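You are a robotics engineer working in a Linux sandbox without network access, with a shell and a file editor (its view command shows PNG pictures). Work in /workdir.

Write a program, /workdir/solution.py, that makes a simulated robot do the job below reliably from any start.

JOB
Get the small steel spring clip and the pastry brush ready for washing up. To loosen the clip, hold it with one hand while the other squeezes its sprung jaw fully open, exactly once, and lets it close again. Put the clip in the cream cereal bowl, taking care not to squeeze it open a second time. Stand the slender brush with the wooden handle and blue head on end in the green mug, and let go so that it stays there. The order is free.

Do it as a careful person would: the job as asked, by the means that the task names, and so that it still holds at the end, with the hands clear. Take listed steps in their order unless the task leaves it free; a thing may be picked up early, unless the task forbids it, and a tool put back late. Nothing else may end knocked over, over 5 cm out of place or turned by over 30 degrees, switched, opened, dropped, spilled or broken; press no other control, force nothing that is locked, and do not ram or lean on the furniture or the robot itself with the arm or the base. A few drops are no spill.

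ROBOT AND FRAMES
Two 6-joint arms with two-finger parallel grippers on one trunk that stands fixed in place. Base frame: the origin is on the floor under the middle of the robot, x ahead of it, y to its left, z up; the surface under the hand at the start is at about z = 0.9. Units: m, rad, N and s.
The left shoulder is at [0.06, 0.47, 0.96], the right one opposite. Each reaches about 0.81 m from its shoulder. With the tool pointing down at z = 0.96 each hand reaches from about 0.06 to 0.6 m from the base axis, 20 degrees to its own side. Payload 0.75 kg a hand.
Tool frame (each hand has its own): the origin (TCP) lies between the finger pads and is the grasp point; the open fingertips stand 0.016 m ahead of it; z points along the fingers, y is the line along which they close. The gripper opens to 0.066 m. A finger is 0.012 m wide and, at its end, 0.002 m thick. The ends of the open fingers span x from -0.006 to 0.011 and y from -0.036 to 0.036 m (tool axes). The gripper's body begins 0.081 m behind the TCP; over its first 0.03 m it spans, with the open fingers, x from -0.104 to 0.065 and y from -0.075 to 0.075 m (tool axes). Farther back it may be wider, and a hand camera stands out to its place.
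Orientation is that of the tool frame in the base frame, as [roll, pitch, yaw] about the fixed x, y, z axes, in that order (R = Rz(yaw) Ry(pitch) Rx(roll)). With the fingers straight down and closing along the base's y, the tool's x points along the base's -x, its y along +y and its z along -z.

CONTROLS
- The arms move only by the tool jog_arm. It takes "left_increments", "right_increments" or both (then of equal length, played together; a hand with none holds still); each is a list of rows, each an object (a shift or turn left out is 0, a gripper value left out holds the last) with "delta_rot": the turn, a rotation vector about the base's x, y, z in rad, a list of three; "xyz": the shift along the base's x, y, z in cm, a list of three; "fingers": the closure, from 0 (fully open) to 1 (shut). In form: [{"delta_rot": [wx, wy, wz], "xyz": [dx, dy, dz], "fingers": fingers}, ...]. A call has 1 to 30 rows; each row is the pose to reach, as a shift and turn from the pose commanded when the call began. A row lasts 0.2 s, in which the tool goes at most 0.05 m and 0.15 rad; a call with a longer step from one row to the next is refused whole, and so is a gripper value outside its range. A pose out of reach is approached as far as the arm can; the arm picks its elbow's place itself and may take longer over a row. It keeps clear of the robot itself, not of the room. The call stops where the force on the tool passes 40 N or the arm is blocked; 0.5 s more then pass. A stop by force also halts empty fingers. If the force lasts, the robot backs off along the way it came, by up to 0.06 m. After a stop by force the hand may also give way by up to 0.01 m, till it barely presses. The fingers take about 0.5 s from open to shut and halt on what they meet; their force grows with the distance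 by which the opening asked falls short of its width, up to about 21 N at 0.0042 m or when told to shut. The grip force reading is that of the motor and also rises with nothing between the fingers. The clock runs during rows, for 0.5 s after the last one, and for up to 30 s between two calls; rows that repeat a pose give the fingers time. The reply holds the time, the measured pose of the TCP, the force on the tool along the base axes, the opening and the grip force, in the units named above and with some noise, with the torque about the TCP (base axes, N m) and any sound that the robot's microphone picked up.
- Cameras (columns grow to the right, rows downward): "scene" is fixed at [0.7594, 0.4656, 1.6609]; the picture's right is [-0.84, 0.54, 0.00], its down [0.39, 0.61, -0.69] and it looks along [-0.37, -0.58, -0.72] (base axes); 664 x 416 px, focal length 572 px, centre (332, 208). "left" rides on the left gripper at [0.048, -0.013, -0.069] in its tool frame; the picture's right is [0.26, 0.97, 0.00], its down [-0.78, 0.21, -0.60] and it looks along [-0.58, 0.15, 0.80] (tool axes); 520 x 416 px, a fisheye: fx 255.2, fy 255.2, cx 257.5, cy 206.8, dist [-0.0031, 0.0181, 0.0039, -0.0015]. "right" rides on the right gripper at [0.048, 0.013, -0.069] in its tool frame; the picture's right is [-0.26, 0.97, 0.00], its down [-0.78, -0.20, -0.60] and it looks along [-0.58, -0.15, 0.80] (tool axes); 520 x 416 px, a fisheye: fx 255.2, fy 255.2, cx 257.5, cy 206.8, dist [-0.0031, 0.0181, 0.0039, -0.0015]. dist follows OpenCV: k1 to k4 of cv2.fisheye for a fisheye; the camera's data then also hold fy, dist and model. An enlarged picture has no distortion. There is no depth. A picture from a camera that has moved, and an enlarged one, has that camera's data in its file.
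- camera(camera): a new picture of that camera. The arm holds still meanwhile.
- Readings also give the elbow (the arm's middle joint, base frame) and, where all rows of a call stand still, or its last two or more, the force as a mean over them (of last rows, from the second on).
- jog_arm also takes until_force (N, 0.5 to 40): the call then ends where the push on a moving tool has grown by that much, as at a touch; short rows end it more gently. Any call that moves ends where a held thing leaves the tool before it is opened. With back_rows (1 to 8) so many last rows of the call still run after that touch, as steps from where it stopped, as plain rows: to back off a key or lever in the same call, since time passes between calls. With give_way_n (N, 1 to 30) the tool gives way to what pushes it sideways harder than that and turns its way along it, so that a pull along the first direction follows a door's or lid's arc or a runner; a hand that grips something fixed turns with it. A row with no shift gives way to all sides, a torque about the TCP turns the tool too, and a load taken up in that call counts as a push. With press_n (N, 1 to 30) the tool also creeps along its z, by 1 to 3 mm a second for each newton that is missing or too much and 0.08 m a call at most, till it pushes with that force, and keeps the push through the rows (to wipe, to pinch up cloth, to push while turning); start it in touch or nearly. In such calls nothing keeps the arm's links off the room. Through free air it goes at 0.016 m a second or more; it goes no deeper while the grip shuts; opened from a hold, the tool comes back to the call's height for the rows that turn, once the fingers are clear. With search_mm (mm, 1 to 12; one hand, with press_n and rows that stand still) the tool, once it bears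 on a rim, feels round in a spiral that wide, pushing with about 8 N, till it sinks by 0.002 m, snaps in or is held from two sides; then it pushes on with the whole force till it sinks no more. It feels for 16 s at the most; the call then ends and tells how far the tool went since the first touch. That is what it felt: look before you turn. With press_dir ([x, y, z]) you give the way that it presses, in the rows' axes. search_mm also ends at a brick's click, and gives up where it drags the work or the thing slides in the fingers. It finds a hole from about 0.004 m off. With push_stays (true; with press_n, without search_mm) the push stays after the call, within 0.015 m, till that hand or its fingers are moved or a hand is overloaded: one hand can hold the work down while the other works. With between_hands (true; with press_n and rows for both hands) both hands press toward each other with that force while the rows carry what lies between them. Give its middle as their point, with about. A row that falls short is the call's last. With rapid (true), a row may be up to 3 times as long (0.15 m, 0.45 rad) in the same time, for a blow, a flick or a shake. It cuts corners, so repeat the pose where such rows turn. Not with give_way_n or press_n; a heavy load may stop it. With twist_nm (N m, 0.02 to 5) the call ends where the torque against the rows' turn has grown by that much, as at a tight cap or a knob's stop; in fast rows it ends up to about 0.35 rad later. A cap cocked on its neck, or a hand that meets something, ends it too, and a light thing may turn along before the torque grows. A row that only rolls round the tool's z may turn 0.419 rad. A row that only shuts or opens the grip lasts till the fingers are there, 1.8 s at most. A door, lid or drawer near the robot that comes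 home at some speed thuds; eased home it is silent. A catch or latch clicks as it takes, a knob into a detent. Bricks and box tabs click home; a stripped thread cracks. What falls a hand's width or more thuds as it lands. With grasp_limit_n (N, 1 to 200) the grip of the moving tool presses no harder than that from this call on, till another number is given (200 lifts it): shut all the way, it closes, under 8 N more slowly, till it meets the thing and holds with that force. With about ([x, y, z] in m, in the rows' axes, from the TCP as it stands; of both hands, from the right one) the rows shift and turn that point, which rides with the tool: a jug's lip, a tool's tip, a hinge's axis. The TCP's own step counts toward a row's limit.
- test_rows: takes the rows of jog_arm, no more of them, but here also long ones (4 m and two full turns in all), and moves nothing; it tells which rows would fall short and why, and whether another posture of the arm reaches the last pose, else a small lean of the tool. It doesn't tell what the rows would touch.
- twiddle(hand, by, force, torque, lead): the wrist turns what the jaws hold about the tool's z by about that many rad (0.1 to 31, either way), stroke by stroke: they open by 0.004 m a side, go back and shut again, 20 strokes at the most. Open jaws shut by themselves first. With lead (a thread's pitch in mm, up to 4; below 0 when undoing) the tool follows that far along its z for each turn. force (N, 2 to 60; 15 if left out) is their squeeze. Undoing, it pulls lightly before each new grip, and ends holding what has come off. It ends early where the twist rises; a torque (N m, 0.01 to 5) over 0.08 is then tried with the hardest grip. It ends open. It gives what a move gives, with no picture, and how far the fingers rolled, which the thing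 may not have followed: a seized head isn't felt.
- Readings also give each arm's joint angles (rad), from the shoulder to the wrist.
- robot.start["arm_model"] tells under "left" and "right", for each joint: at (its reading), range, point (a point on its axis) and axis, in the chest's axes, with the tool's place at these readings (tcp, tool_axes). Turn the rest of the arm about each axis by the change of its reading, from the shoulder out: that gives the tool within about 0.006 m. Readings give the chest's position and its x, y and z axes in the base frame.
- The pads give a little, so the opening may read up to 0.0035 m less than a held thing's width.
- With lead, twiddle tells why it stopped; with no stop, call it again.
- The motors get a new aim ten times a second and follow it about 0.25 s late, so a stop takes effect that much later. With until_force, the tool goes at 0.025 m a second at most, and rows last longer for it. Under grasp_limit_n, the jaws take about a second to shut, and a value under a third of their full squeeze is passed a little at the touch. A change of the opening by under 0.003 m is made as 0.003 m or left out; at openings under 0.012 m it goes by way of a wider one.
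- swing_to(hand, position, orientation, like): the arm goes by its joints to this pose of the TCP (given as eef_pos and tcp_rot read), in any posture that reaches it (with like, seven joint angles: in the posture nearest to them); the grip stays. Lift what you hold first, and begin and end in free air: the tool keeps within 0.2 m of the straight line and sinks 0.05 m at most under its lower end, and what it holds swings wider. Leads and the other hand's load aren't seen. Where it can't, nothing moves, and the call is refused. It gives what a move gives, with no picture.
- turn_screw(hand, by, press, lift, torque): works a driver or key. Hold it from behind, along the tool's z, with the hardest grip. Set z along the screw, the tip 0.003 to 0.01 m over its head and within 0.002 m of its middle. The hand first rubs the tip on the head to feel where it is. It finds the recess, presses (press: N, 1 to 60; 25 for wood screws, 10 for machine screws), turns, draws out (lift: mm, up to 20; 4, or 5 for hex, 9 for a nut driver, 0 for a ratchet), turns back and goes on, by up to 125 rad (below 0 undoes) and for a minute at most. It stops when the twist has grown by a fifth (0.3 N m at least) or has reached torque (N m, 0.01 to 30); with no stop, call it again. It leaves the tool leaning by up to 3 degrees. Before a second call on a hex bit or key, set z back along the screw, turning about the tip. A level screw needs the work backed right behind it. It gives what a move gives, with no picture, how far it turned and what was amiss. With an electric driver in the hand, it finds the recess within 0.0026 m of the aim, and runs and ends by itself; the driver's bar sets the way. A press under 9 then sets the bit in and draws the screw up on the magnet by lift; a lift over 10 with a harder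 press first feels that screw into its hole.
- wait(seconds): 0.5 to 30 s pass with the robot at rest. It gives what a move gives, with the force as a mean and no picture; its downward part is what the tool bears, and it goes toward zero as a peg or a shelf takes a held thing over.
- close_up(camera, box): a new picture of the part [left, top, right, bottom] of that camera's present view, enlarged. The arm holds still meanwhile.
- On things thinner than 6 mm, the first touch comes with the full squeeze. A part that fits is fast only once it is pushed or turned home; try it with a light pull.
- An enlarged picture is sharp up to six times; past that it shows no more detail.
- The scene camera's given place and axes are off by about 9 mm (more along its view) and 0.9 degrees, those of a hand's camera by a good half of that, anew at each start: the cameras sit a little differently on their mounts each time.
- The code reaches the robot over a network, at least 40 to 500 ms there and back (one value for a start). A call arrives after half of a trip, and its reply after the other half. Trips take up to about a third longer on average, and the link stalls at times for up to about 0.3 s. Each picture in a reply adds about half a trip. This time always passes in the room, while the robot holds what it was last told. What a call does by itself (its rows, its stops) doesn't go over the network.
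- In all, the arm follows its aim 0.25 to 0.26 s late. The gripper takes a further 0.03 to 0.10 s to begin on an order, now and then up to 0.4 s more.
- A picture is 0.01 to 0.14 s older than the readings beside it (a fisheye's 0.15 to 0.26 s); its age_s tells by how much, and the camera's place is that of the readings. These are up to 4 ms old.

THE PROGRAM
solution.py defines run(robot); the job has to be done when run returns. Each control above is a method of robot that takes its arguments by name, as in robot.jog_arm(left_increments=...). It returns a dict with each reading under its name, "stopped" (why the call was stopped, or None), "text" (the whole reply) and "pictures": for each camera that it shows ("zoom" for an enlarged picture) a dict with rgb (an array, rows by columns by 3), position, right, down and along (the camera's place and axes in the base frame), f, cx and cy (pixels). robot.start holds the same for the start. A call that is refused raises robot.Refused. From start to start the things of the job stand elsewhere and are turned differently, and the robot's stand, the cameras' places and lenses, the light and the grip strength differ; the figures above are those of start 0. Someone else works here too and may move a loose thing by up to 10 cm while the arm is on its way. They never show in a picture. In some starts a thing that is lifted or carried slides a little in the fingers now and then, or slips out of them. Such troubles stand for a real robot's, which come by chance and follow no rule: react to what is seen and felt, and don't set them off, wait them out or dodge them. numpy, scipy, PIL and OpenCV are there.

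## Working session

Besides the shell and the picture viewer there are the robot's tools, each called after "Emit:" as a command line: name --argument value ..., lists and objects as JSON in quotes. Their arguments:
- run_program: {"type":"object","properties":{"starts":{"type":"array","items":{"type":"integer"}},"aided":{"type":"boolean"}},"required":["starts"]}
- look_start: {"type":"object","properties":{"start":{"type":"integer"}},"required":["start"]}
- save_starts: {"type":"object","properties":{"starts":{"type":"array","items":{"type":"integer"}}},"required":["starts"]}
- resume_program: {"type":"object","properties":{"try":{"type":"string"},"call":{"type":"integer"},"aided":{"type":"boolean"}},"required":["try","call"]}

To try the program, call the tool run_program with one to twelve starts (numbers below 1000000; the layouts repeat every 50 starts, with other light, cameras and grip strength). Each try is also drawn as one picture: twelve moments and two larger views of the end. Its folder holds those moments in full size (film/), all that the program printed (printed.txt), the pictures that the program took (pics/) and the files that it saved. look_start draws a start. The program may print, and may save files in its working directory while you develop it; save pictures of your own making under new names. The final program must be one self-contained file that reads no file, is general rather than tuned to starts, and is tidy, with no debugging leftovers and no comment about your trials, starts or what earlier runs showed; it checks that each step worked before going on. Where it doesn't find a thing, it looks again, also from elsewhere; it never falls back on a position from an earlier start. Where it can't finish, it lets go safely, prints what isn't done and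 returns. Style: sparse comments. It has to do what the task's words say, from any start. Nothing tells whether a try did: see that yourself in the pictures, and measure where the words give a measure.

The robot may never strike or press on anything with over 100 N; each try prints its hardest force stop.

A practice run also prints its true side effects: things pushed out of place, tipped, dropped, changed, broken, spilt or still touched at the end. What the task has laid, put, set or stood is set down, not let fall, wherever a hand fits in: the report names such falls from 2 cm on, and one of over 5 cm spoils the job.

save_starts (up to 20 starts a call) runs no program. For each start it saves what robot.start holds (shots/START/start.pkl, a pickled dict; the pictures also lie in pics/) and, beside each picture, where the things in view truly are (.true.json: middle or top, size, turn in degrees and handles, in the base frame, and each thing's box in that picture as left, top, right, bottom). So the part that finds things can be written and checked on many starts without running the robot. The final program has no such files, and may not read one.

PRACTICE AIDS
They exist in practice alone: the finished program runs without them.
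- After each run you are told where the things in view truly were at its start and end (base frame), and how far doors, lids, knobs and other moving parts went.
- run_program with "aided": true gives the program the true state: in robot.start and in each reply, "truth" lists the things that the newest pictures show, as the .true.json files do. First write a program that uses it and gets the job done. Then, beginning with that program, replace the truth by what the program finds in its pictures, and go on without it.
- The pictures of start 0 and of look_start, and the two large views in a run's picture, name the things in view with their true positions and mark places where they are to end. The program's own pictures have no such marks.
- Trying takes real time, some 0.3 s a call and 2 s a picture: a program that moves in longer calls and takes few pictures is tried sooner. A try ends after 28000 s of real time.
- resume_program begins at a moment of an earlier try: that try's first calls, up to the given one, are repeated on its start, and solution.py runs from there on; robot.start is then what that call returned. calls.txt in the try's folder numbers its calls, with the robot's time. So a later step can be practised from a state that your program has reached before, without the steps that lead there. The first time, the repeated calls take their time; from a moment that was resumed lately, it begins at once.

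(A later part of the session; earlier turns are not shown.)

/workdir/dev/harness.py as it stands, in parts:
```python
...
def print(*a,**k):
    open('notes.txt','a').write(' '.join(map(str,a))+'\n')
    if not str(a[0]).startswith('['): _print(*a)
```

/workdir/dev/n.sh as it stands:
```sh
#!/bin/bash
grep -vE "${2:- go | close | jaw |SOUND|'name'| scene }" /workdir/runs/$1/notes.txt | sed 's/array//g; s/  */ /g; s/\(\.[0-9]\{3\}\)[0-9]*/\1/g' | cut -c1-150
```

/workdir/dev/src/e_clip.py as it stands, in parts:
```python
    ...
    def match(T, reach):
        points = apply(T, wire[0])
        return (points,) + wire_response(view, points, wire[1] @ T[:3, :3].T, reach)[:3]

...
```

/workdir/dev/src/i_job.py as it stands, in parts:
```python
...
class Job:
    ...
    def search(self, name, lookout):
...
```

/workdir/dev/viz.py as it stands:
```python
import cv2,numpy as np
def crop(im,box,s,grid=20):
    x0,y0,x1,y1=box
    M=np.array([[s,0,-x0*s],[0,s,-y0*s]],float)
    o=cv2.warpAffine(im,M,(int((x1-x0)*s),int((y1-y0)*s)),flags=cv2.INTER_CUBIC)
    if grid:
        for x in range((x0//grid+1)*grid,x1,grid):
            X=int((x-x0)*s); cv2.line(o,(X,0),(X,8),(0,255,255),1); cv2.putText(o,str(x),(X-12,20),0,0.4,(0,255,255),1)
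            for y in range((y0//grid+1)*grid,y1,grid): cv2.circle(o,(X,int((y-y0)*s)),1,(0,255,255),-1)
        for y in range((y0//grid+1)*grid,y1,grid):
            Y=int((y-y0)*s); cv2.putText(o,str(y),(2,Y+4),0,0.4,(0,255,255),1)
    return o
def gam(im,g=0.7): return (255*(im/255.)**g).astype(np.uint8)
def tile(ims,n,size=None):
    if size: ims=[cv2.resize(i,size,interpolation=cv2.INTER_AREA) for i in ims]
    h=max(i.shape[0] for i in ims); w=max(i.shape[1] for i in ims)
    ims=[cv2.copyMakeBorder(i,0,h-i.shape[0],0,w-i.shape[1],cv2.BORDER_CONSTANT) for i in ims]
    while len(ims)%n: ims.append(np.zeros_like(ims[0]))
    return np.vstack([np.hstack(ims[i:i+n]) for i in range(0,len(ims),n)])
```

```bash
cd /workdir/dev && ./n.sh 015_start30 | head -120 | cut -c1-140; grep -h TILTED /workdir/runs/015*/notes.txt | cut -c1-400
```

```text
[1 0s] survey None {'bowl': ([0.641, 0.089, 0.9 ]), 'mug': ([ 0.549, -0.127, 0.9 ]), 'brush': ([0.349, 0.021, 0.899])} None
[4 9s] survey (0.45, -0.15, 0.0) {'bowl': ([0.641, 0.089, 0.9 ]), 'mug': ([ 0.549, -0.127, 0.9 ]), 'brush': ([0.349, 0.021, 0.899])} [0.91 1
[7 15s] survey (0.45, 0.15, 0.0) {'bowl': ([0.641, 0.089, 0.9 ]), 'mug': ([ 0.549, -0.127, 0.9 ])} [-1.797 0.697 0. ]
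[8 15s] survey None {'bowl': ([0.641, 0.089, 0.9 ]), 'mug': ([ 0.549, -0.127, 0.9 ])} None
[9 15s] spot 0.367 0.0 0 [0.371 0.218 0.898]
[13 15s] take clip False left 0.083
[16 27s] update clip [-6.709 -2.353 8.55 ] [ 1.979 0.442 -2.294]
[20 36s] update clip [ 1.57 -1.189 -1.171] [ 2.239 0.355 -0.555]
[22 39s] update clip [ 1.2 -0.374 -2.276] [ 0.07 -1.152 -0.666]
[26 47s] closed 0.012
[28 52s] grip 0.536 0.012 [ 3.912 -0.117 6.799] [ -0.114 -19.031 0.568]
[39 88s] survey None {'bowl': ([0.641, 0.089, 0.9 ]), 'mug': ([ 0.549, -0.127, 0.9 ]), 'brush': ([0.349, 0.021, 0.899])} None
[41 88s] spot 0.552 0.0 0 [0.51 0.016 0.902]
[41 88s] take clip False left 0.365
[45 100s] update clip [-5.8 1.092 9.778] [ 2.076 5.289 -2.155]
[50 110s] update clip [-2.967 -3.493 -7.167] [ 4.185 -0.607 -1.578]
[52 114s] update clip [-0.776 -2.079 0.176] [ 3.732 -0.327 -0.479]
[56 121s] closed 0.008
[58 125s] grip 0.493 0.008 [ 9.883 -0.947 7.764] [-87.043 -1.223 -29.21 ]
[61 139s] grip 0.543 0.008 [ 9.946 -1.191 8.348] [-86.865 -1.868 -29.507]
[61 139s] room 1 0.017
[63 147s] meet 0.471 [9.517 2.344 2.607] [1.394 3.988 0.718]
[67 154s] meet 0.526 [-0.104 -2.36 -0.158] [-0.848 0.789 1.905]
[69 158s] meet 0.551 [ 0.641 -0.596 0.529] [-2.106 -0.358 0.652]
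[75 169s] STOPPED stopped in row 2 (right hand): the held thing left the tool; the commanded pose is now the measured one
[76 171s] STOPPED stopped in row 2 (right hand): the held thing left the tool; the commanded pose is now the measured one
[80 175s] full 0.015
[81 178s] STOPPED stopped in row 4 (left hand): the held thing left the tool; the commanded pose is now the measured one
[89 195s] grip 0.031 0.0 [ 9.946 -1.191 8.348] [-86.865 -1.868 -29.507]
Setback: the clip has left the left hand.
[93 213s] update bowl [-2.524 6.46 0.114] [ 2.257 -0.561 0.154]
[96 218s] update bowl [ 1.418 -0.044 9.175] [ 2.232 -0.807 -0.215]
[99 224s] update bowl [ -6.381 -0.54 -18.74 ] [ 2.05 -0.527 -0.353]
[101 224s] survey None {'mug': ([ 0.549, -0.127, 0.9 ]), 'brush': ([0.349, 0.021, 0.899])} None
[102 224s] spot 0.371 0.105 0 [ 0.415 -0.197 0.908]
[104 224s] spot 0.374 0.105 0 [ 0.414 -0.197 0.905]
[106 224s] take clip False left inf
[106 224s] take clip True right 0.047
Setback: the clip is not where it was.
[113 254s] update bowl [-2.118 1.23 12.606] [-0.707 -0.369 -1.327]
[116 258s] update bowl [ 0.118 -0.428 -0.628] [-0.564 -0.294 -0.241]
[119 262s] update bowl [-0.551 2.401 2.158] [-0.797 -0.631 -0.165]
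[121 262s] survey None {'bowl': ([0.641, 0.089, 0.9 ]), 'mug': ([ 0.548, -0.121, 0.9 ]), 'brush': ([0.349, 0.021, 0.899])} None
[123 262s] spot 0.370 0.105 1 [ 0.415 -0.197 0.907]
[124 262s] spot 0.377 0.105 1 [ 0.415 -0.197 0.905]
[125 262s] spot 0.345 0.526 0 [0.234 0.226 0.899]
[128 276s] survey (np.float64(0.414), np.float64(-0.197), 0.0) {'mug': ([ 0.548, -0.121, 0.9 ]), 'brush': ([0.349, 0.021, 0.899])} [1.139 1.
[132 276s] spot 0.404 0.578 0 [ 0.216 -0.007 0.883]
[133 276s] spot 0.378 0.578 0 [ 0.217 -0.025 0.878]
[133 276s] take clip False left 0.011
Setback: the clip is not where it was.
[139 301s] update bowl [-10.135 -10.027 -9.319] [ 2.143 -0.798 0.975]
[142 306s] update bowl [5.646 3.982 9.691] [ 2.154 -0.74 0.524]
[145 311s] update bowl [ -9.168 -2.96 -13.187] [ 2.029 -0.881 0.405]
[147 311s] survey None {'bowl': ([0.647, 0.083, 0.9 ]), 'mug': ([ 0.549, -0.127, 0.9 ]), 'brush': ([0.349, 0.021, 0.899])} None
[149 311s] spot 0.369 0.105 1 [ 0.414 -0.197 0.908]
[150 311s] spot 0.367 0.105 1 [ 0.414 -0.198 0.906]
[152 311s] spot 0.337 0.842 0 [0.61 0.084 0.902]
[155 330s] survey (np.float64(0.216), np.float64(-0.007), 0.0) {'mug': ([ 0.549, -0.127, 0.9 ]), 'brush': ([0.349, 0.021, 0.899])} [ 0.83 1.
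[163 345s] survey (0.45, 0.15, 0.0) {'bowl': ([0.647, 0.083, 0.9 ]), 'brush': ([0.349, 0.021, 0.899])} [-2.672 0.821 -0.003]
[171 358s] survey (0.45, -0.15, 0.0) {'bowl': ([0.647, 0.083, 0.9 ]), 'mug': ([ 0.549, -0.127, 0.9 ]), 'brush': ([0.349, 0.021, 0.899])} [ 0
[179 373s] survey (0.36, 0.32, 0.5) {'bowl': ([0.647, 0.083, 0.9 ]), 'mug': ([ 0.549, -0.127, 0.9 ]), 'brush': ([0.349, 0.021, 0.899])} [-2.
[187 387s] survey (0.36, -0.32, -0.5) {'brush': ([0.349, 0.021, 0.899])} [ 0.978 2.164 -0.001]
[191 387s] spot 0.367 0.631 0 [ 0.858 -0.308 0.9 ]
[195 402s] survey (0.58, 0.05, 0.6) {'bowl': ([0.647, 0.083, 0.9 ]), 'mug': ([ 0.549, -0.127, 0.9 ])} [-2.9 1.953 0.019]
[203 419s] survey (0.58, -0.05, -0.6) {'bowl': ([0.647, 0.083, 0.9 ]), 'mug': ([ 0.549, -0.127, 0.9 ]), 'brush': ([0.349, 0.021, 0.899])} [1
[205 419s] spot 0.339 0.052 1 [ 0.415 -0.207 0.9 ]
[211 435s] survey (0.6, 0.3, -0.5) {'brush': ([0.349, 0.021, 0.899])} [-2.971 1.98 0.019]
[214 435s] spot 0.376 0.0 0 [ 0.355 -0.219 0.893]
[216 435s] take clip False left inf
[216 435s] take clip True right 0.003
Setback: the clip is not where it was.
[222 461s] update bowl [-18.924 1.826 3.954] [-0.296 -0.114 -0.158]
[225 465s] update bowl [ 0.847 -0.397 -0.468] [-0.121 -0.181 0.381]
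[228 470s] update bowl [-1.177 2.938 1.378] [-0.457 -0.362 -0.073]
[230 470s] survey None {'bowl': ([0.641, 0.089, 0.9 ]), 'mug': ([ 0.548, -0.122, 0.9 ]), 'brush': ([0.348, 0.021, 0.899])} None
[233 470s] spot 0.367 0.105 1 [ 0.415 -0.197 0.905]
[237 486s] survey (np.float64(0.354), np.float64(-0.219), 0.0) {'bowl': ([0.641, 0.089, 0.9 ]), 'mug': ([ 0.548, -0.122, 0.9 ]), 'brush': ([
[245 502s] survey (0.45, 0.15, 0.0) {'bowl': ([0.641, 0.089, 0.9 ]), 'brush': ([0.348, 0.021, 0.899])} [-3.201 1.87 0.012]
[253 516s] survey (0.45, -0.15, 0.0) {'bowl': ([0.641, 0.089, 0.9 ]), 'mug': ([ 0.548, -0.122, 0.9 ]), 'brush': ([0.348, 0.021, 0.899])} [1.
[261 531s] survey (0.36, 0.32, 0.5) {'brush': ([0.348, 0.021, 0.899])} [-3.201 1.87 0.012]
[266 531s] spot 0.361 0.631 0 [0.205 0.084 0.897]
[269 545s] survey (0.36, -0.32, -0.5) {'mug': ([ 0.548, -0.122, 0.9 ]), 'brush': ([0.348, 0.021, 0.899])} [1.343 2.108 0.006]
[277 560s] survey (0.58, 0.05, 0.6) {'bowl': ([0.641, 0.089, 0.9 ]), 'mug': ([ 0.548, -0.122, 0.9 ])} [-3.06 2.389 0.029]
[285 578s] survey (0.58, -0.05, -0.6) {'bowl': ([0.641, 0.089, 0.9 ]), 'mug': ([ 0.548, -0.122, 0.9 ]), 'brush': ([0.33 , 0.022, 0.903])} [1
[286 578s] spot 0.346 0.052 1 [ 0.409 -0.186 0.896]
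[293 595s] survey (0.6, 0.3, -0.5) {'brush': ([0.33 , 0.022, 0.903])} [-3.082 2.397 0.029]
[297 595s] spot 0.375 0.0 1 [ 0.353 -0.22 0.893]
[301 609s] survey (0.6, -0.3, 0.5) {'mug': ([ 0.548, -0.122, 0.9 ]), 'brush': ([0.33 , 0.022, 0.903])} [2.082 2.454 0.018]
[302 609s] spot 0.346 0.105 2 [ 0.398 -0.187 0.899]
[309 623s] survey (0.3, 0.01, 0.0) {'bowl': ([0.641, 0.089, 0.9 ]), 'mug': ([ 0.548, -0.122, 0.9 ])} [-3.142 2.402 0.028]
Setback: the clip is nowhere to be seen.
[316 635s] update bowl [-14.589 -11.686 -10.554] [ 0.3 0.281 -0.225]
[319 639s] update bowl [7.118 3.713 8.079] [ 1.065 0.701 -0.781]
[322 644s] update bowl [-11.273 -5.347 -9.241] [0.732 0.306 0.543]
[324 644s] survey None {'bowl': ([0.641, 0.086, 0.9 ]), 'mug': ([ 0.549, -0.128, 0.9 ]), 'brush': ([0.349, 0.021, 0.899])} None
[325 644s] spot 0.367 0.105 1 [ 0.415 -0.197 0.908]
[326 644s] spot 0.343 0.052 1 [ 0.428 -0.192 0.898]
[328 644s] spot 0.338 0.473 0 [0.235 0.225 0.883]
[332 662s] survey (np.float64(0.354), np.float64(-0.219), 0.0) {'bowl': ([0.641, 0.086, 0.9 ]), 'mug': ([ 0.549, -0.128, 0.9 ]), 'brush': ([
[340 676s] survey (0.45, 0.15, 0.0) {'bowl': ([0.641, 0.086, 0.9 ]), 'brush': ([0.349, 0.021, 0.899])} [-3.333 2.285 0.02 ]
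[348 691s] survey (0.45, -0.15, 0.0) {'bowl': ([0.641, 0.086, 0.9 ]), 'mug': ([ 0.549, -0.128, 0.9 ]), 'brush': ([0.349, 0.021, 0.899])} [1.
[356 704s] survey (0.36, 0.32, 0.5) {'brush': ([0.349, 0.021, 0.899])} [-3.248 2.321 0.023]
[364 717s] survey (0.36, -0.32, -0.5) {'brush': ([0.349, 0.021, 0.899])} [1.84 2.363 0.014]
[365 717s] spot 0.385 0.631 0 [ 0.855 -0.304 0.901]
[372 732s] survey (0.58, 0.05, 0.6) {'bowl': ([0.641, 0.086, 0.9 ]), 'mug': ([ 0.549, -0.128, 0.9 ])} [-3.131 2.682 0.036]
[380 748s] survey (0.58, -0.05, -0.6) {'bowl': ([0.641, 0.086, 0.9 ]), 'mug': ([ 0.549, -0.128, 0.9 ]), 'brush': ([0.328, 0.025, 0.899])} [1
[388 764s] survey (0.6, 0.3, -0.5) {'brush': ([0.328, 0.025, 0.899])} [-3.164 2.694 0.035]
[392 764s] spot 0.394 0.0 1 [ 0.351 -0.228 0.893]
[393 764s] take clip False left inf
[393 764s] take clip True right 0.008
[397 780s] update clip [ 41.971 -10.396 -14.483] [-9.711 6.644 -3.131]
[401 790s] update clip [-3.608 -3.071 14.642] [-6.554 2.557 -8.019]
Setback: the clip lies otherwise than expected.
[402 795s] take clip False left inf
[402 795s] take clip True right 0.013
[406 801s] update clip [-25.288 -34.561 9.473] [-15.912 -17.154 167.161]
Setback: the clip lies otherwise than expected.
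[406 801s] take clip False left inf
[406 801s] take clip True right 0.005
[34 102s] TILTED -1 {'name': 'wire hanging clip', 'centre': [0.444, 0.34, 0.907], 'size': [0.016, 0.032, 0.085], 'yaw': -130.0, 'tilt': 93, 'foot_top_z': [0.896, 0.917]} {'name': 'clip jaw', 'centre': [0.463, 0.316, 0.907], 'handles': [[0.45, 0.305, 0.906]], 'moves': 'turns', 'axis': [0.04, 0.05, -1.0], 'pivot': [0.466, 0.331, 0.906], 'now': -20.0, 'shut_open': [-20.0, 24.0]}
[38 88s] TILTED 1 {'name': 'wire hanging clip', 'centre': [0.489, 0.028, 0.907], 'size': [0.016, 0.032, 0.085], 'yaw': 75.0, 'tilt': 88, 'foot_top_z': [0.897, 0.917]} {'name': 'clip jaw', 'centre': [0.519, 0.023, 0.906], 'handles': [[0.522, 0.04, 0.907]], 'moves': 'turns', 'axis': [-0.01, -0.04, 1.0], 'pivot': [0.507, 0.013, 0.907], 'now': -20.0, 'shut_open': [-20.0, 24.0]}
[37 86s] TILTED -1 {'name': 'wire hanging clip', 'centre': [0.532, 0.407, 0.907], 'size': [0.016, 0.032, 0.085], 'yaw': -102.0, 'tilt': 93, 'foot_top_z': [0.896, 0.917]} {'name': 'clip jaw', 'centre': [0.56, 0.394, 0.907], 'handles': [[0.553, 0.379, 0.906]], 'moves': 'turns', 'axis': [0.01, 0.06, -1.0], 'pivot': [0.555, 0.41, 0.906], 'now': -20.0, 'shut_open': [-20.0, 24.0]}
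```

```bash
cd /workdir/dev && ./n.sh 015_start34 | cut -c1-140; ./n.sh 015_start33 | tail -40 | cut -c1-150
```

```text
[1 0s] survey None {'bowl': ([0.615, 0.121, 0.9 ]), 'mug': ([ 0.535, -0.07 , 0.9 ]), 'brush': ([0.242, 0.105, 0.902])} None
[4 9s] survey (0.45, -0.15, 0.0) {'bowl': ([0.615, 0.121, 0.9 ]), 'mug': ([ 0.535, -0.07 , 0.9 ]), 'brush': ([0.242, 0.105, 0.902])} [-0.649
[7 16s] survey (0.45, 0.15, 0.0) {'bowl': ([0.615, 0.121, 0.9 ]), 'mug': ([ 0.535, -0.07 , 0.9 ]), 'brush': ([0.242, 0.105, 0.902])} [ 1.028
[8 16s] survey None {'bowl': ([0.615, 0.121, 0.9 ]), 'mug': ([ 0.535, -0.07 , 0.9 ]), 'brush': ([0.242, 0.105, 0.902])} None
[10 16s] spot 0.586 0.0 0 [0.417 0.147 0.9 ]
[10 16s] take clip False left 0.685
[13 22s] update clip [ 5.673 -16.371 3.349] [0.06 2.053 0.619]
Setback: the clip lies otherwise than expected.
[13 22s] take clip False left 1.701
[16 26s] update clip [ 0.93 -0.104 2.949] [-0.041 1.277 0.393]
[20 35s] update clip [ 1.424 -0.474 0.277] [-0.592 1.751 0.261]
[22 38s] update clip [ 0.584 -0.321 0.059] [-0.551 1.575 -0.005]
[26 46s] closed 0.012
[28 50s] grip 0.585 0.012 [3.901 0.149 7.878] [-0.612 -2.624 2.151]
[38 86s] survey None {'bowl': ([0.615, 0.121, 0.9 ]), 'mug': ([ 0.535, -0.07 , 0.9 ]), 'brush': ([0.242, 0.105, 0.902])} None
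[46 100s] survey (0.45, 0.15, 0.0) {'bowl': ([0.615, 0.121, 0.9 ]), 'mug': ([ 0.535, -0.07 , 0.9 ]), 'brush': ([0.242, 0.105, 0.902])} [ 1.2
[48 100s] spot 0.405 0.0 0 [0.552 0.426 0.902]
[48 100s] take clip False left 0.385
[51 110s] update clip [-2.314 -5.614 10.791] [-0.526 2.147 1.116]
[55 119s] update clip [-0.657 0.417 -2.332] [ 0.747 -0.239 0.845]
[57 122s] update clip [ 1.44 1.055 -3.811] [ 2.049 -1.874 0.206]
[61 130s] closed 0.008
[63 134s] grip 0.485 0.008 [ 8.432 -0.591 11.819] [87.643 4.011 26.701]
[66 146s] grip 0.509 0.008 [ 8.686 -0.571 11.797] [87.998 3.953 26.762]
[66 146s] room -1 0.018
[68 154s] meet 0.509 [-16.252 -0.231 -8.566] [ 1.414 -1.19 -0.985]
[72 161s] meet 0.464 [ 0.839 -0.816 -0.624] [ 1.441 0.044 -0.098]
[74 165s] meet 0.46 [ 0.838 1.288 -1.1 ] [ 0.095 0.674 -0.378]
[85 182s] full 0.012
[89 190s] STOPPED stopped in row 4 (left hand): the held thing left the tool; the commanded pose is now the measured one
[94 202s] grip 0.093 0.0 [ 8.686 -0.571 11.797] [87.998 3.953 26.762]
Setback: the clip has left the left hand.
[98 220s] update bowl [ 6.056 -16.436 1.793] [-0.823 -0.777 0.04 ]
[101 224s] update bowl [-0.17 2.742 -2.46 ] [-0.213 -0.467 -0.375]
[104 229s] update bowl [-0.043 -3.644 4.723] [-0.031 -0.7 -1.425]
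[106 229s] survey None {'bowl': ([0.615, 0.121, 0.9 ]), 'mug': ([ 0.535, -0.07 , 0.9 ])} None
[113 242s] survey (0.45, 0.15, 0.0) {'bowl': ([0.615, 0.121, 0.9 ]), 'mug': ([ 0.535, -0.07 , 0.9 ])} [ 1.142 -1.393 0.001]
[122 258s] survey (0.45, -0.15, 0.0) {'bowl': ([0.615, 0.121, 0.9 ]), 'mug': ([ 0.535, -0.07 , 0.9 ]), 'brush': ([0.242, 0.105, 0.902])} [-0
[123 258s] spot 0.522 0.421 0 [ 0.49 -0.285 0.897]
[123 258s] take clip False left inf
[123 258s] take clip True right 0.743
[126 266s] update clip [-4.121 -7.329 16.389] [-0.941 -4.097 -0.631]
[131 276s] update clip [-1.673 0.399 -2.025] [-1.463 -0.769 -0.496]
[133 280s] update clip [-0.752 0.839 -0.369] [-2.313 -0.065 0.027]
[137 288s] closed 0.001
Setback: the fingers missed the clip.
[140 295s] take clip False left inf
[140 295s] take clip True right 0.557
[144 301s] update clip [-3.958 -1.675 4.684] [-0.971 -2.443 2.11 ]
[148 310s] update clip [-1.745 1.441 -4.304] [ 0.129 -3.078 0.533]
[150 313s] update clip [-0.688 0.707 -0.552] [-1.707 -1.628 0.624]
[154 321s] closed 0.010
Setback: the clip has left the right hand.
[158 331s] update bowl [ 0.212 -14.235 9.828] [-0.219 -0.636 0.114]
[161 336s] update bowl [ 1.774 -1.025 -0.883] [-0.296 -0.444 0.376]
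[164 340s] update bowl [-4.724 5.047 1.824] [-0.2 -0.965 -0.029]
[166 340s] survey None {'bowl': ([0.615, 0.121, 0.9 ]), 'mug': ([ 0.535, -0.07 , 0.9 ]), 'brush': ([0.242, 0.105, 0.902])} None
[168 340s] spot 0.497 0.0 0 [0.445 0.054 0.899]
[168 340s] take clip False left 0.023
[172 357s] update clip [10.45 -5.973 14.92 ] [-3.244 2.442 1.17 ]
[179 371s] update clip [ 0.847 -0.206 -2.848] [-3.25 1.213 -1.113]
[181 375s] update clip [ 1.093 -1.183 -2.447] [1.023 1.734 0.977]
[186 384s] closed 0.010
[189 390s] grip 0.516 0.010 [ 5.491 -0.102 6.168] [-85.287 -5.859 -30.039]
[191 401s] update bowl [ 4.435 -13.581 -1.755] [0.005 0.525 0.004]
[192 401s] grip 0.541 0.010 [5.41 0.071 6.438] [-84.953 -5.348 -29.122]
[195 409s] update bowl [ 1.063 -0.408 1.097] [0.151 0.432 0.317]
[196 409s] grip 0.555 0.010 [5.325 0.028 6.088] [-84.648 -5.277 -29.023]
[197 415s] drop [-0.003 -0. 0.036]
[203 431s] update bowl [-0.122 -2.739 2.08 ] [-0.8 -0.746 0.555]
[204 431s] take brush False right -0.050
[208 447s] update brush [-0.589 -3.256 10.727] [-1.173 -0.598 -3.931]
[212 454s] update brush [ 0.793 -2.862 -2.52 ] [-0.613 0.036 0.141]
[215 458s] update brush [-0.274 -0.688 -1.694] [-0.924 -0.445 0.097]
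[219 465s] closed 0.015
[224 480s] update mug [ 6.561 -22.461 -2.647] [-0.113 0.55 0.015]
[226 480s] watch [ 19.176 34.338 129.099] [ 1.303 6.305 -0.494] ('TRUE tip', ([ 16.875, 30.105, 129.88 ]), 85, [1.028, 1.235])
[231 486s] update mug [ 13.106 -4.888 -15.224] [0.248 0.821 0.767]
[233 486s] watch [ 1.186 3.007 120.915] [ 1.279 0.231 -0.141] ('TRUE tip', ([ -1.881, 1.949, 120.542]), 78, [1.019, 1.224])
[239 496s] low ('TRUE tip', ([-7.683, -2.206, 8.568]), 75, [0.907, 1.109])
[240 496s] update mug [-0.159 0.781 0.617] [0.404 0.713 0.093]
[246 508s] stood 0.956 [ 22.232 -47.905 7.604] [-0.272 -0.473 -0.838] ('TRUE tip', ([-19.617, -18.075, 11.15 ]), 58, [0.906, 1.088])
Done.
[247 513s] cpu 131.042
Setback: the left arm cannot reach its next pose.
[26 47s] grip 0.617 0.012 [3.396 0.108 8.051] [ 0.776 -8.05 0.769]
[28 63s] grip 0.566 0.012 [ 3.399 -0.302 7.975] [ 0.571 -8.31 1.243]
[28 63s] room 1 0.011
[30 69s] meet 0.601 [-1.592 12. -9.759] [-1.95 -4.195 -0.727]
[35 77s] meet 0.681 [ 0.069 -0.199 -1.441] [-1.381 -0.548 -0.662]
[37 81s] meet 0.631 [ 0.391 -2.139 0.048] [-1.569 1.121 0.673]
[48 98s] full 0.016
[57 118s] grip 0.557 0.012 [ 3.418 -0.274 7.273] [ 0.098 -6.835 0.909]
[59 129s] update bowl [-0.225 1.547 0.8 ] [-1.178 0.82 0.535]
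[60 129s] grip 0.536 0.012 [ 3.397 -0.14 7.023] [ 0.063 -6.146 0.647]
[66 142s] update bowl [0.235 5.303 0.443] [-2.633 1.392 -0.5 ]
[67 142s] grip 0.542 0.012 [ 3.297 -0.157 7.05 ] [-0.251 -5.794 0.585]
[68 147s] drop [-0.008 0.014 0.048]
[74 162s] update bowl [5.544 5.5 1.806] [-0.933 0.848 1.213]
[75 162s] take brush False right 0.615
[80 176s] update brush [-0. 0.051 12.309] [-0.955 0.907 6.706]
[84 184s] update brush [-0.501 -2.507 0.904] [-0.769 0.807 0.03 ]
[86 186s] update brush [ 2.019 0.83 -2.783] [-0.772 0.673 0.209]
[91 195s] closed 0.015
[96 211s] update mug [ 20.09 -15.368 -7.643] [-0.635 1.393 0.301]
[98 211s] watch [-17.453 12.846 144.335] [-0.175 -4.261 -1.968] ('TRUE tip', ([-17.811, 12.167, 144.808]), 75, [1.043, 1.246])
[103 218s] update mug [ 9.96 6.462 -5.026] [-0.782 1.314 0.389]
[105 218s] watch [ -1.715 -0.026 117.765] [-3.354 -0.459 0.58 ] ('TRUE tip', ([ -0.814, -2.881, 117.109]), 79, [1.015, 1.221])
[111 224s] update mug [10.625 1.264 -7.407] [-0.776 1.196 0.911]
[113 224s] watch [ -3.632 8.031 120.369] [-0.093 -0.11 -0.222] ('TRUE tip', ([ -6.411, 5.177, 120.476]), 80, [1.018, 1.224])
[117 228s] update mug [ 8.488 8.328 -2.971] [-0.792 1.224 0.859]
[119 228s] watch [ 0.543 0.134 116.857] [-0.376 -0.01 -0.053] ('TRUE tip', ([ 0.137, -1.275, 117.738]), 80, [1.015, 1.222])
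[123 232s] update mug [ 12.247 -1.928 -11.146] [-0.742 1.225 0.648]
[125 232s] watch [ -5.014 10.674 122.917] [ 0.894 0.1 -0.21 ] ('TRUE tip', ([ -5.21 , 10.378, 123.831]), 80, [1.021, 1.228])
Setback: the brush does not come to rest over the mug.
[133 249s] update mug [ 9.173 10.133 -3.044] [ 0.76 1.434 -0.692]
[135 249s] watch [ 3.05 -2.082 139.387] [ 3.272 1.163 -0.76 ] ('TRUE tip', ([ 0.809, -1.929, 141.806]), 80, [1.04, 1.246])
[139 253s] update mug [ 9.604 5.366 -4.35 ] [ 0.775 1.421 -0.184]
[141 253s] watch [ -2.837 4.741 120.012] [-1.349 0.901 -1.268] ('TRUE tip', ([ -2.419, 1.009, 121.361]), 79, [1.019, 1.224])
[146 260s] low ('TRUE tip', ([ 5.114, 5.007, 15.398]), 81, [0.914, 1.12])
[147 260s] update mug [ 0.027 -0.178 0.121] [ 0.885 1.462 -0.65 ]
[152 272s] stood 0.641 [-13.21 7.798 2.332] [-0.475 0.087 -0.875] ('TRUE tip', ([ 0.249, -0.674, 8.724]), 71, [0.907, 1.106])
Done.
[153 278s] cpu 60.116
```

```bash
cd /workdir/dev && python - <<'EOF'
import glob,cv2,re
from viz import tile
fs=[]
for r,lo,hi in (('015_start30',50,112),('015_start34',57,94),('015_start28',50,66)):
    fs+=[f for f in sorted(glob.glob(f'/workdir/runs/{r}/dbg_*.jpg')) if lo<=int(f.split('_')[-2])<=hi and re.search('held|jaw|meet|sight|spot',f.split('/')[-1])]
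ims=[]
for f in fs:
    im=cv2.imread(f); s=270/max(im.shape[:2]); im=cv2.resize(im,None,fx=s,fy=s,interpolation=cv2.INTER_AREA); ims.append(im)
cv2.imwrite('v.png',tile(ims[:36],6)); print(len(fs))
EOF
./n.sh 015_start28 | sed -n 12,40p
```

```text
35
[35 102s] survey None {'bowl': ([0.62 , 0.085, 0.9 ]), 'mug': ([ 0.552, -0.101, 0.9 ]), 'brush': ([ 0.272, -0.148, 0.901])} None
[36 102s] spot 0.520 0.052 0 [0.465 0.312 0.899]
[36 102s] take clip False left 0.040
[40 116s] update clip [ 1.63 29.781 16.167] [1.792 1.358 3.4 ]
[44 127s] update clip [ 1.325 -1.043 -2.346] [ 4.231 0.019 -0.43 ]
[46 131s] update clip [ 0.208 -0.989 -1.369] [ 3.22 0.385 -0.288]
[51 142s] closed 0.010
[53 146s] grip 0.558 0.010 [ 3.229 -0.808 6.786] [89.438 -8. 27.601]
[56 160s] grip 0.511 0.010 [ 2.469 -0.935 7.176] [89.065 -7.246 26.682]
[56 160s] room -1 0.009
[58 168s] meet 0.36 [11.823 14.591 16.556] [ 0.88 -1.173 -0.091]
[62 176s] meet 0.414 [ 3.433 -28.132 5.222] [ 0.414 -2.566 0.074]
[66 186s] meet 0.293 [2.97 9.18 7.583] [ 0.032 -0.789 -0.843]
[72 200s] STOPPED stopped in row 4 (right hand): the held thing left the tool; the commanded pose is now the measured one
[75 206s] STOPPED stopped in row 3 (right hand): the held thing left the tool; the commanded pose is now the measured one
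[76 207s] STOPPED stopped in row 3 (right hand): the held thing left the tool; the commanded pose is now the measured one
[78 211s] STOPPED stopped in row 5 (right hand): the held thing left the tool; the commanded pose is now the measured one
[80 212s] full 0.010
[89 235s] grip 0.484 0.009 [ 2.451 -0.939 7.421] [88.506 -9.415 29.79 ]
[92 250s] update bowl [ 2.738 24.991 0.588] [-0.07 0.008 -0.314]
[93 250s] grip 0.543 0.009 [ 2.666 -0.813 7.838] [ 86.784 -10.512 31.058]
Setback: the left hand did not get where it was sent.
[95 256s] grip 0.527 0.009 [ 4.183 -0.996 8.286] [ 86.666 -10.854 33.473]
[98 273s] update bowl [-0.504 1.896 -7.884] [ 1.81 -2.065 0.808]
[99 273s] grip 0.563 0.009 [ 4.66 -0.94 8.378] [ 86.388 -10.823 34.206]
[104 286s] update bowl [-1.34 -2.539 2.176] [ 1.316 -1.862 0.184]
[105 286s] grip 0.588 0.009 [ 5.027 -0.95 8.43 ] [ 86.158 -10.707 34.672]
[106 292s] drop [ 0.001 -0.002 0.042]
[112 307s] update bowl [4.405 4.377 7.822] [-0.46 -1.702 0.918]
```

View /workdir/dev/v.png

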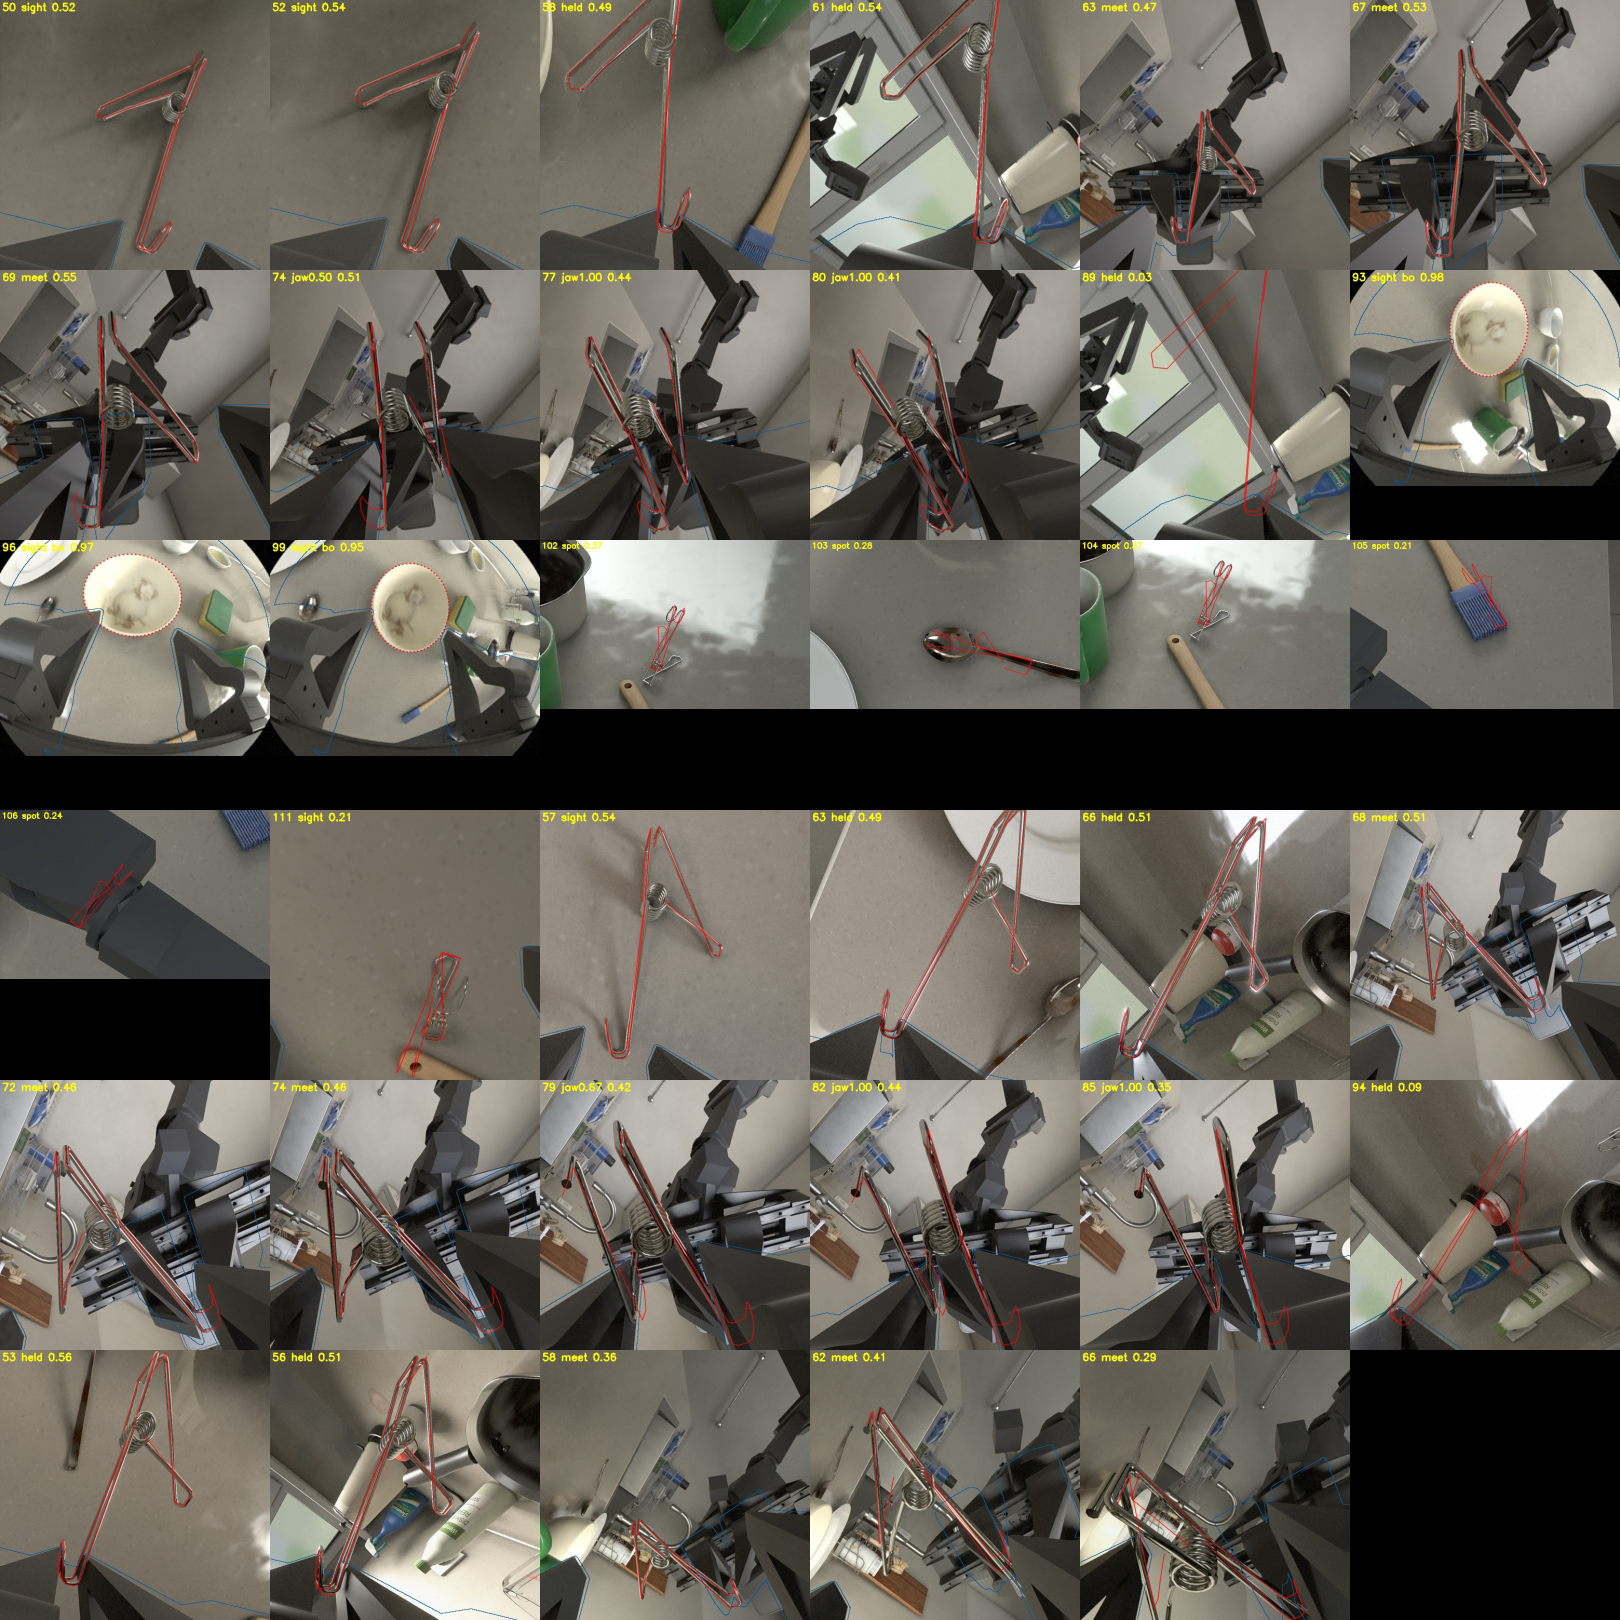

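```bash
cd /workdir/dev && python - <<'EOF'
import glob,re,numpy as np
np.set_printoptions(precision=2,suppress=True,linewidth=200)
S=[[],[],[]]
for f in sorted(glob.glob('/workdir/runs/01[0-5]_*/notes.txt')):
    k=0
    for l in open(f):
        if '] room' in l: k=0
        m=re.match(r'\[\d+ \d+s\] meet (\S+) \[(.*)\] \[',l)
        if m: S[min(k,2)].append((float(m[1]),np.linalg.norm(np.array(m[2].split(),float)))); k+=1
for s in S:
    s=np.array(s); print(np.sort(s[:,0])[:12],np.sort(s[:,1])[::-1][:14])
print(sorted(float(l.split()[-1]) for f in glob.glob('/workdir/runs/01[0-5]_*/notes.txt') for l in open(f) if '] full' in l))
EOF
```

```text
[0.36 0.44 0.46 0.46 0.47 0.48 0.51 0.51 0.51 0.52 0.55 0.56] [37.2  27.78 25.04 20.61 20.16 18.78 18.37 17.52 15.9  15.81 15.55 15.53 15.24 14.57]
[0.41 0.45 0.45 0.46 0.52 0.53 0.54 0.57 0.57 0.57 0.57 0.59] [28.82 20.11 10.5   8.25  7.89  6.02  5.48  5.21  5.16  5.16  4.22  4.18  3.26  3.14]
[0.29 0.39 0.46 0.51 0.51 0.52 0.53 0.55 0.56 0.57 0.58 0.58] [12.27  5.33  4.19  4.07  3.93  3.58  2.96  2.87  2.83  2.67  2.56  2.17  2.13  2.05]
[0.0101, 0.0129, 0.0134, 0.0142, 0.0146, 0.0146, 0.0147, 0.0147, 0.0149, 0.0149, 0.0149, 0.015, 0.0152, 0.0152, 0.0154, 0.0155, 0.0155, 0.0157, 0.0159, 0.016, 0.016, 0.016, 0.016, 0.016, 0.016, 0.0161, 0.0161, 0.0162, 0.0162, 0.0162, 0.0162, 0.0162, 0.0163, 0.0163, 0.0163, 0.0165]
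```

```bash
cd /workdir/dev && grep -H "] meet" /workdir/runs/01[0-5]_*/notes.txt | awk '{ if ($4<0.5) print }' | sed 's/  */ /g' | cut -c15-140
```

```text
011_start2/notes.txt:[30 74s] meet 0.4571 [ 1.914 1.165 -5.424] [0.283 8.198 1.453]
011_start21/notes.txt:[38 105s] meet 0.4604 [14.578 13.031 6.502] [-1.332 1.998 -0.5 ]
014_start11/notes.txt:[34 74s] meet 0.4443 [ 2.488 -6.232 -0.701] [ -2.218 -13.075 -0.799]
014_start11/notes.txt:[39 84s] meet 0.4497 [ 0.659 -2.109 0.679] [-0.177 -1.327 -1.282]
014_start11/notes.txt:[42 89s] meet 0.3933 [-1.003 -1.419 0.758] [-0.633 -0.387 0.253]
014_start6/notes.txt:[31 80s] meet 0.4811 [-7.949 -4.539 -7.056] [-1.029 -1.477 -0.826]
014_start6/notes.txt:[36 91s] meet 0.4496 [ 1.426 5.809 -0.698] [-1.877 0.166 -2.091]
015_start28/notes.txt:[58 168s] meet 0.36 [11.823 14.591 16.556] [ 0.88 -1.173 -0.091]
015_start28/notes.txt:[62 176s] meet 0.4143 [ 3.433 -28.132 5.222] [ 0.414 -2.566 0.074]
015_start28/notes.txt:[66 186s] meet 0.2935 [2.97 9.18 7.583] [ 0.032 -0.789 -0.843]
015_start30/notes.txt:[63 147s] meet 0.4719 [9.517 2.344 2.607] [1.394 3.988 0.718]
015_start34/notes.txt:[72 161s] meet 0.4643 [ 0.839 -0.816 -0.624] [ 1.441 0.044 -0.098]
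015_start34/notes.txt:[74 165s] meet 0.46 [ 0.838 1.288 -1.1 ] [ 0.095 0.674 -0.378]
```

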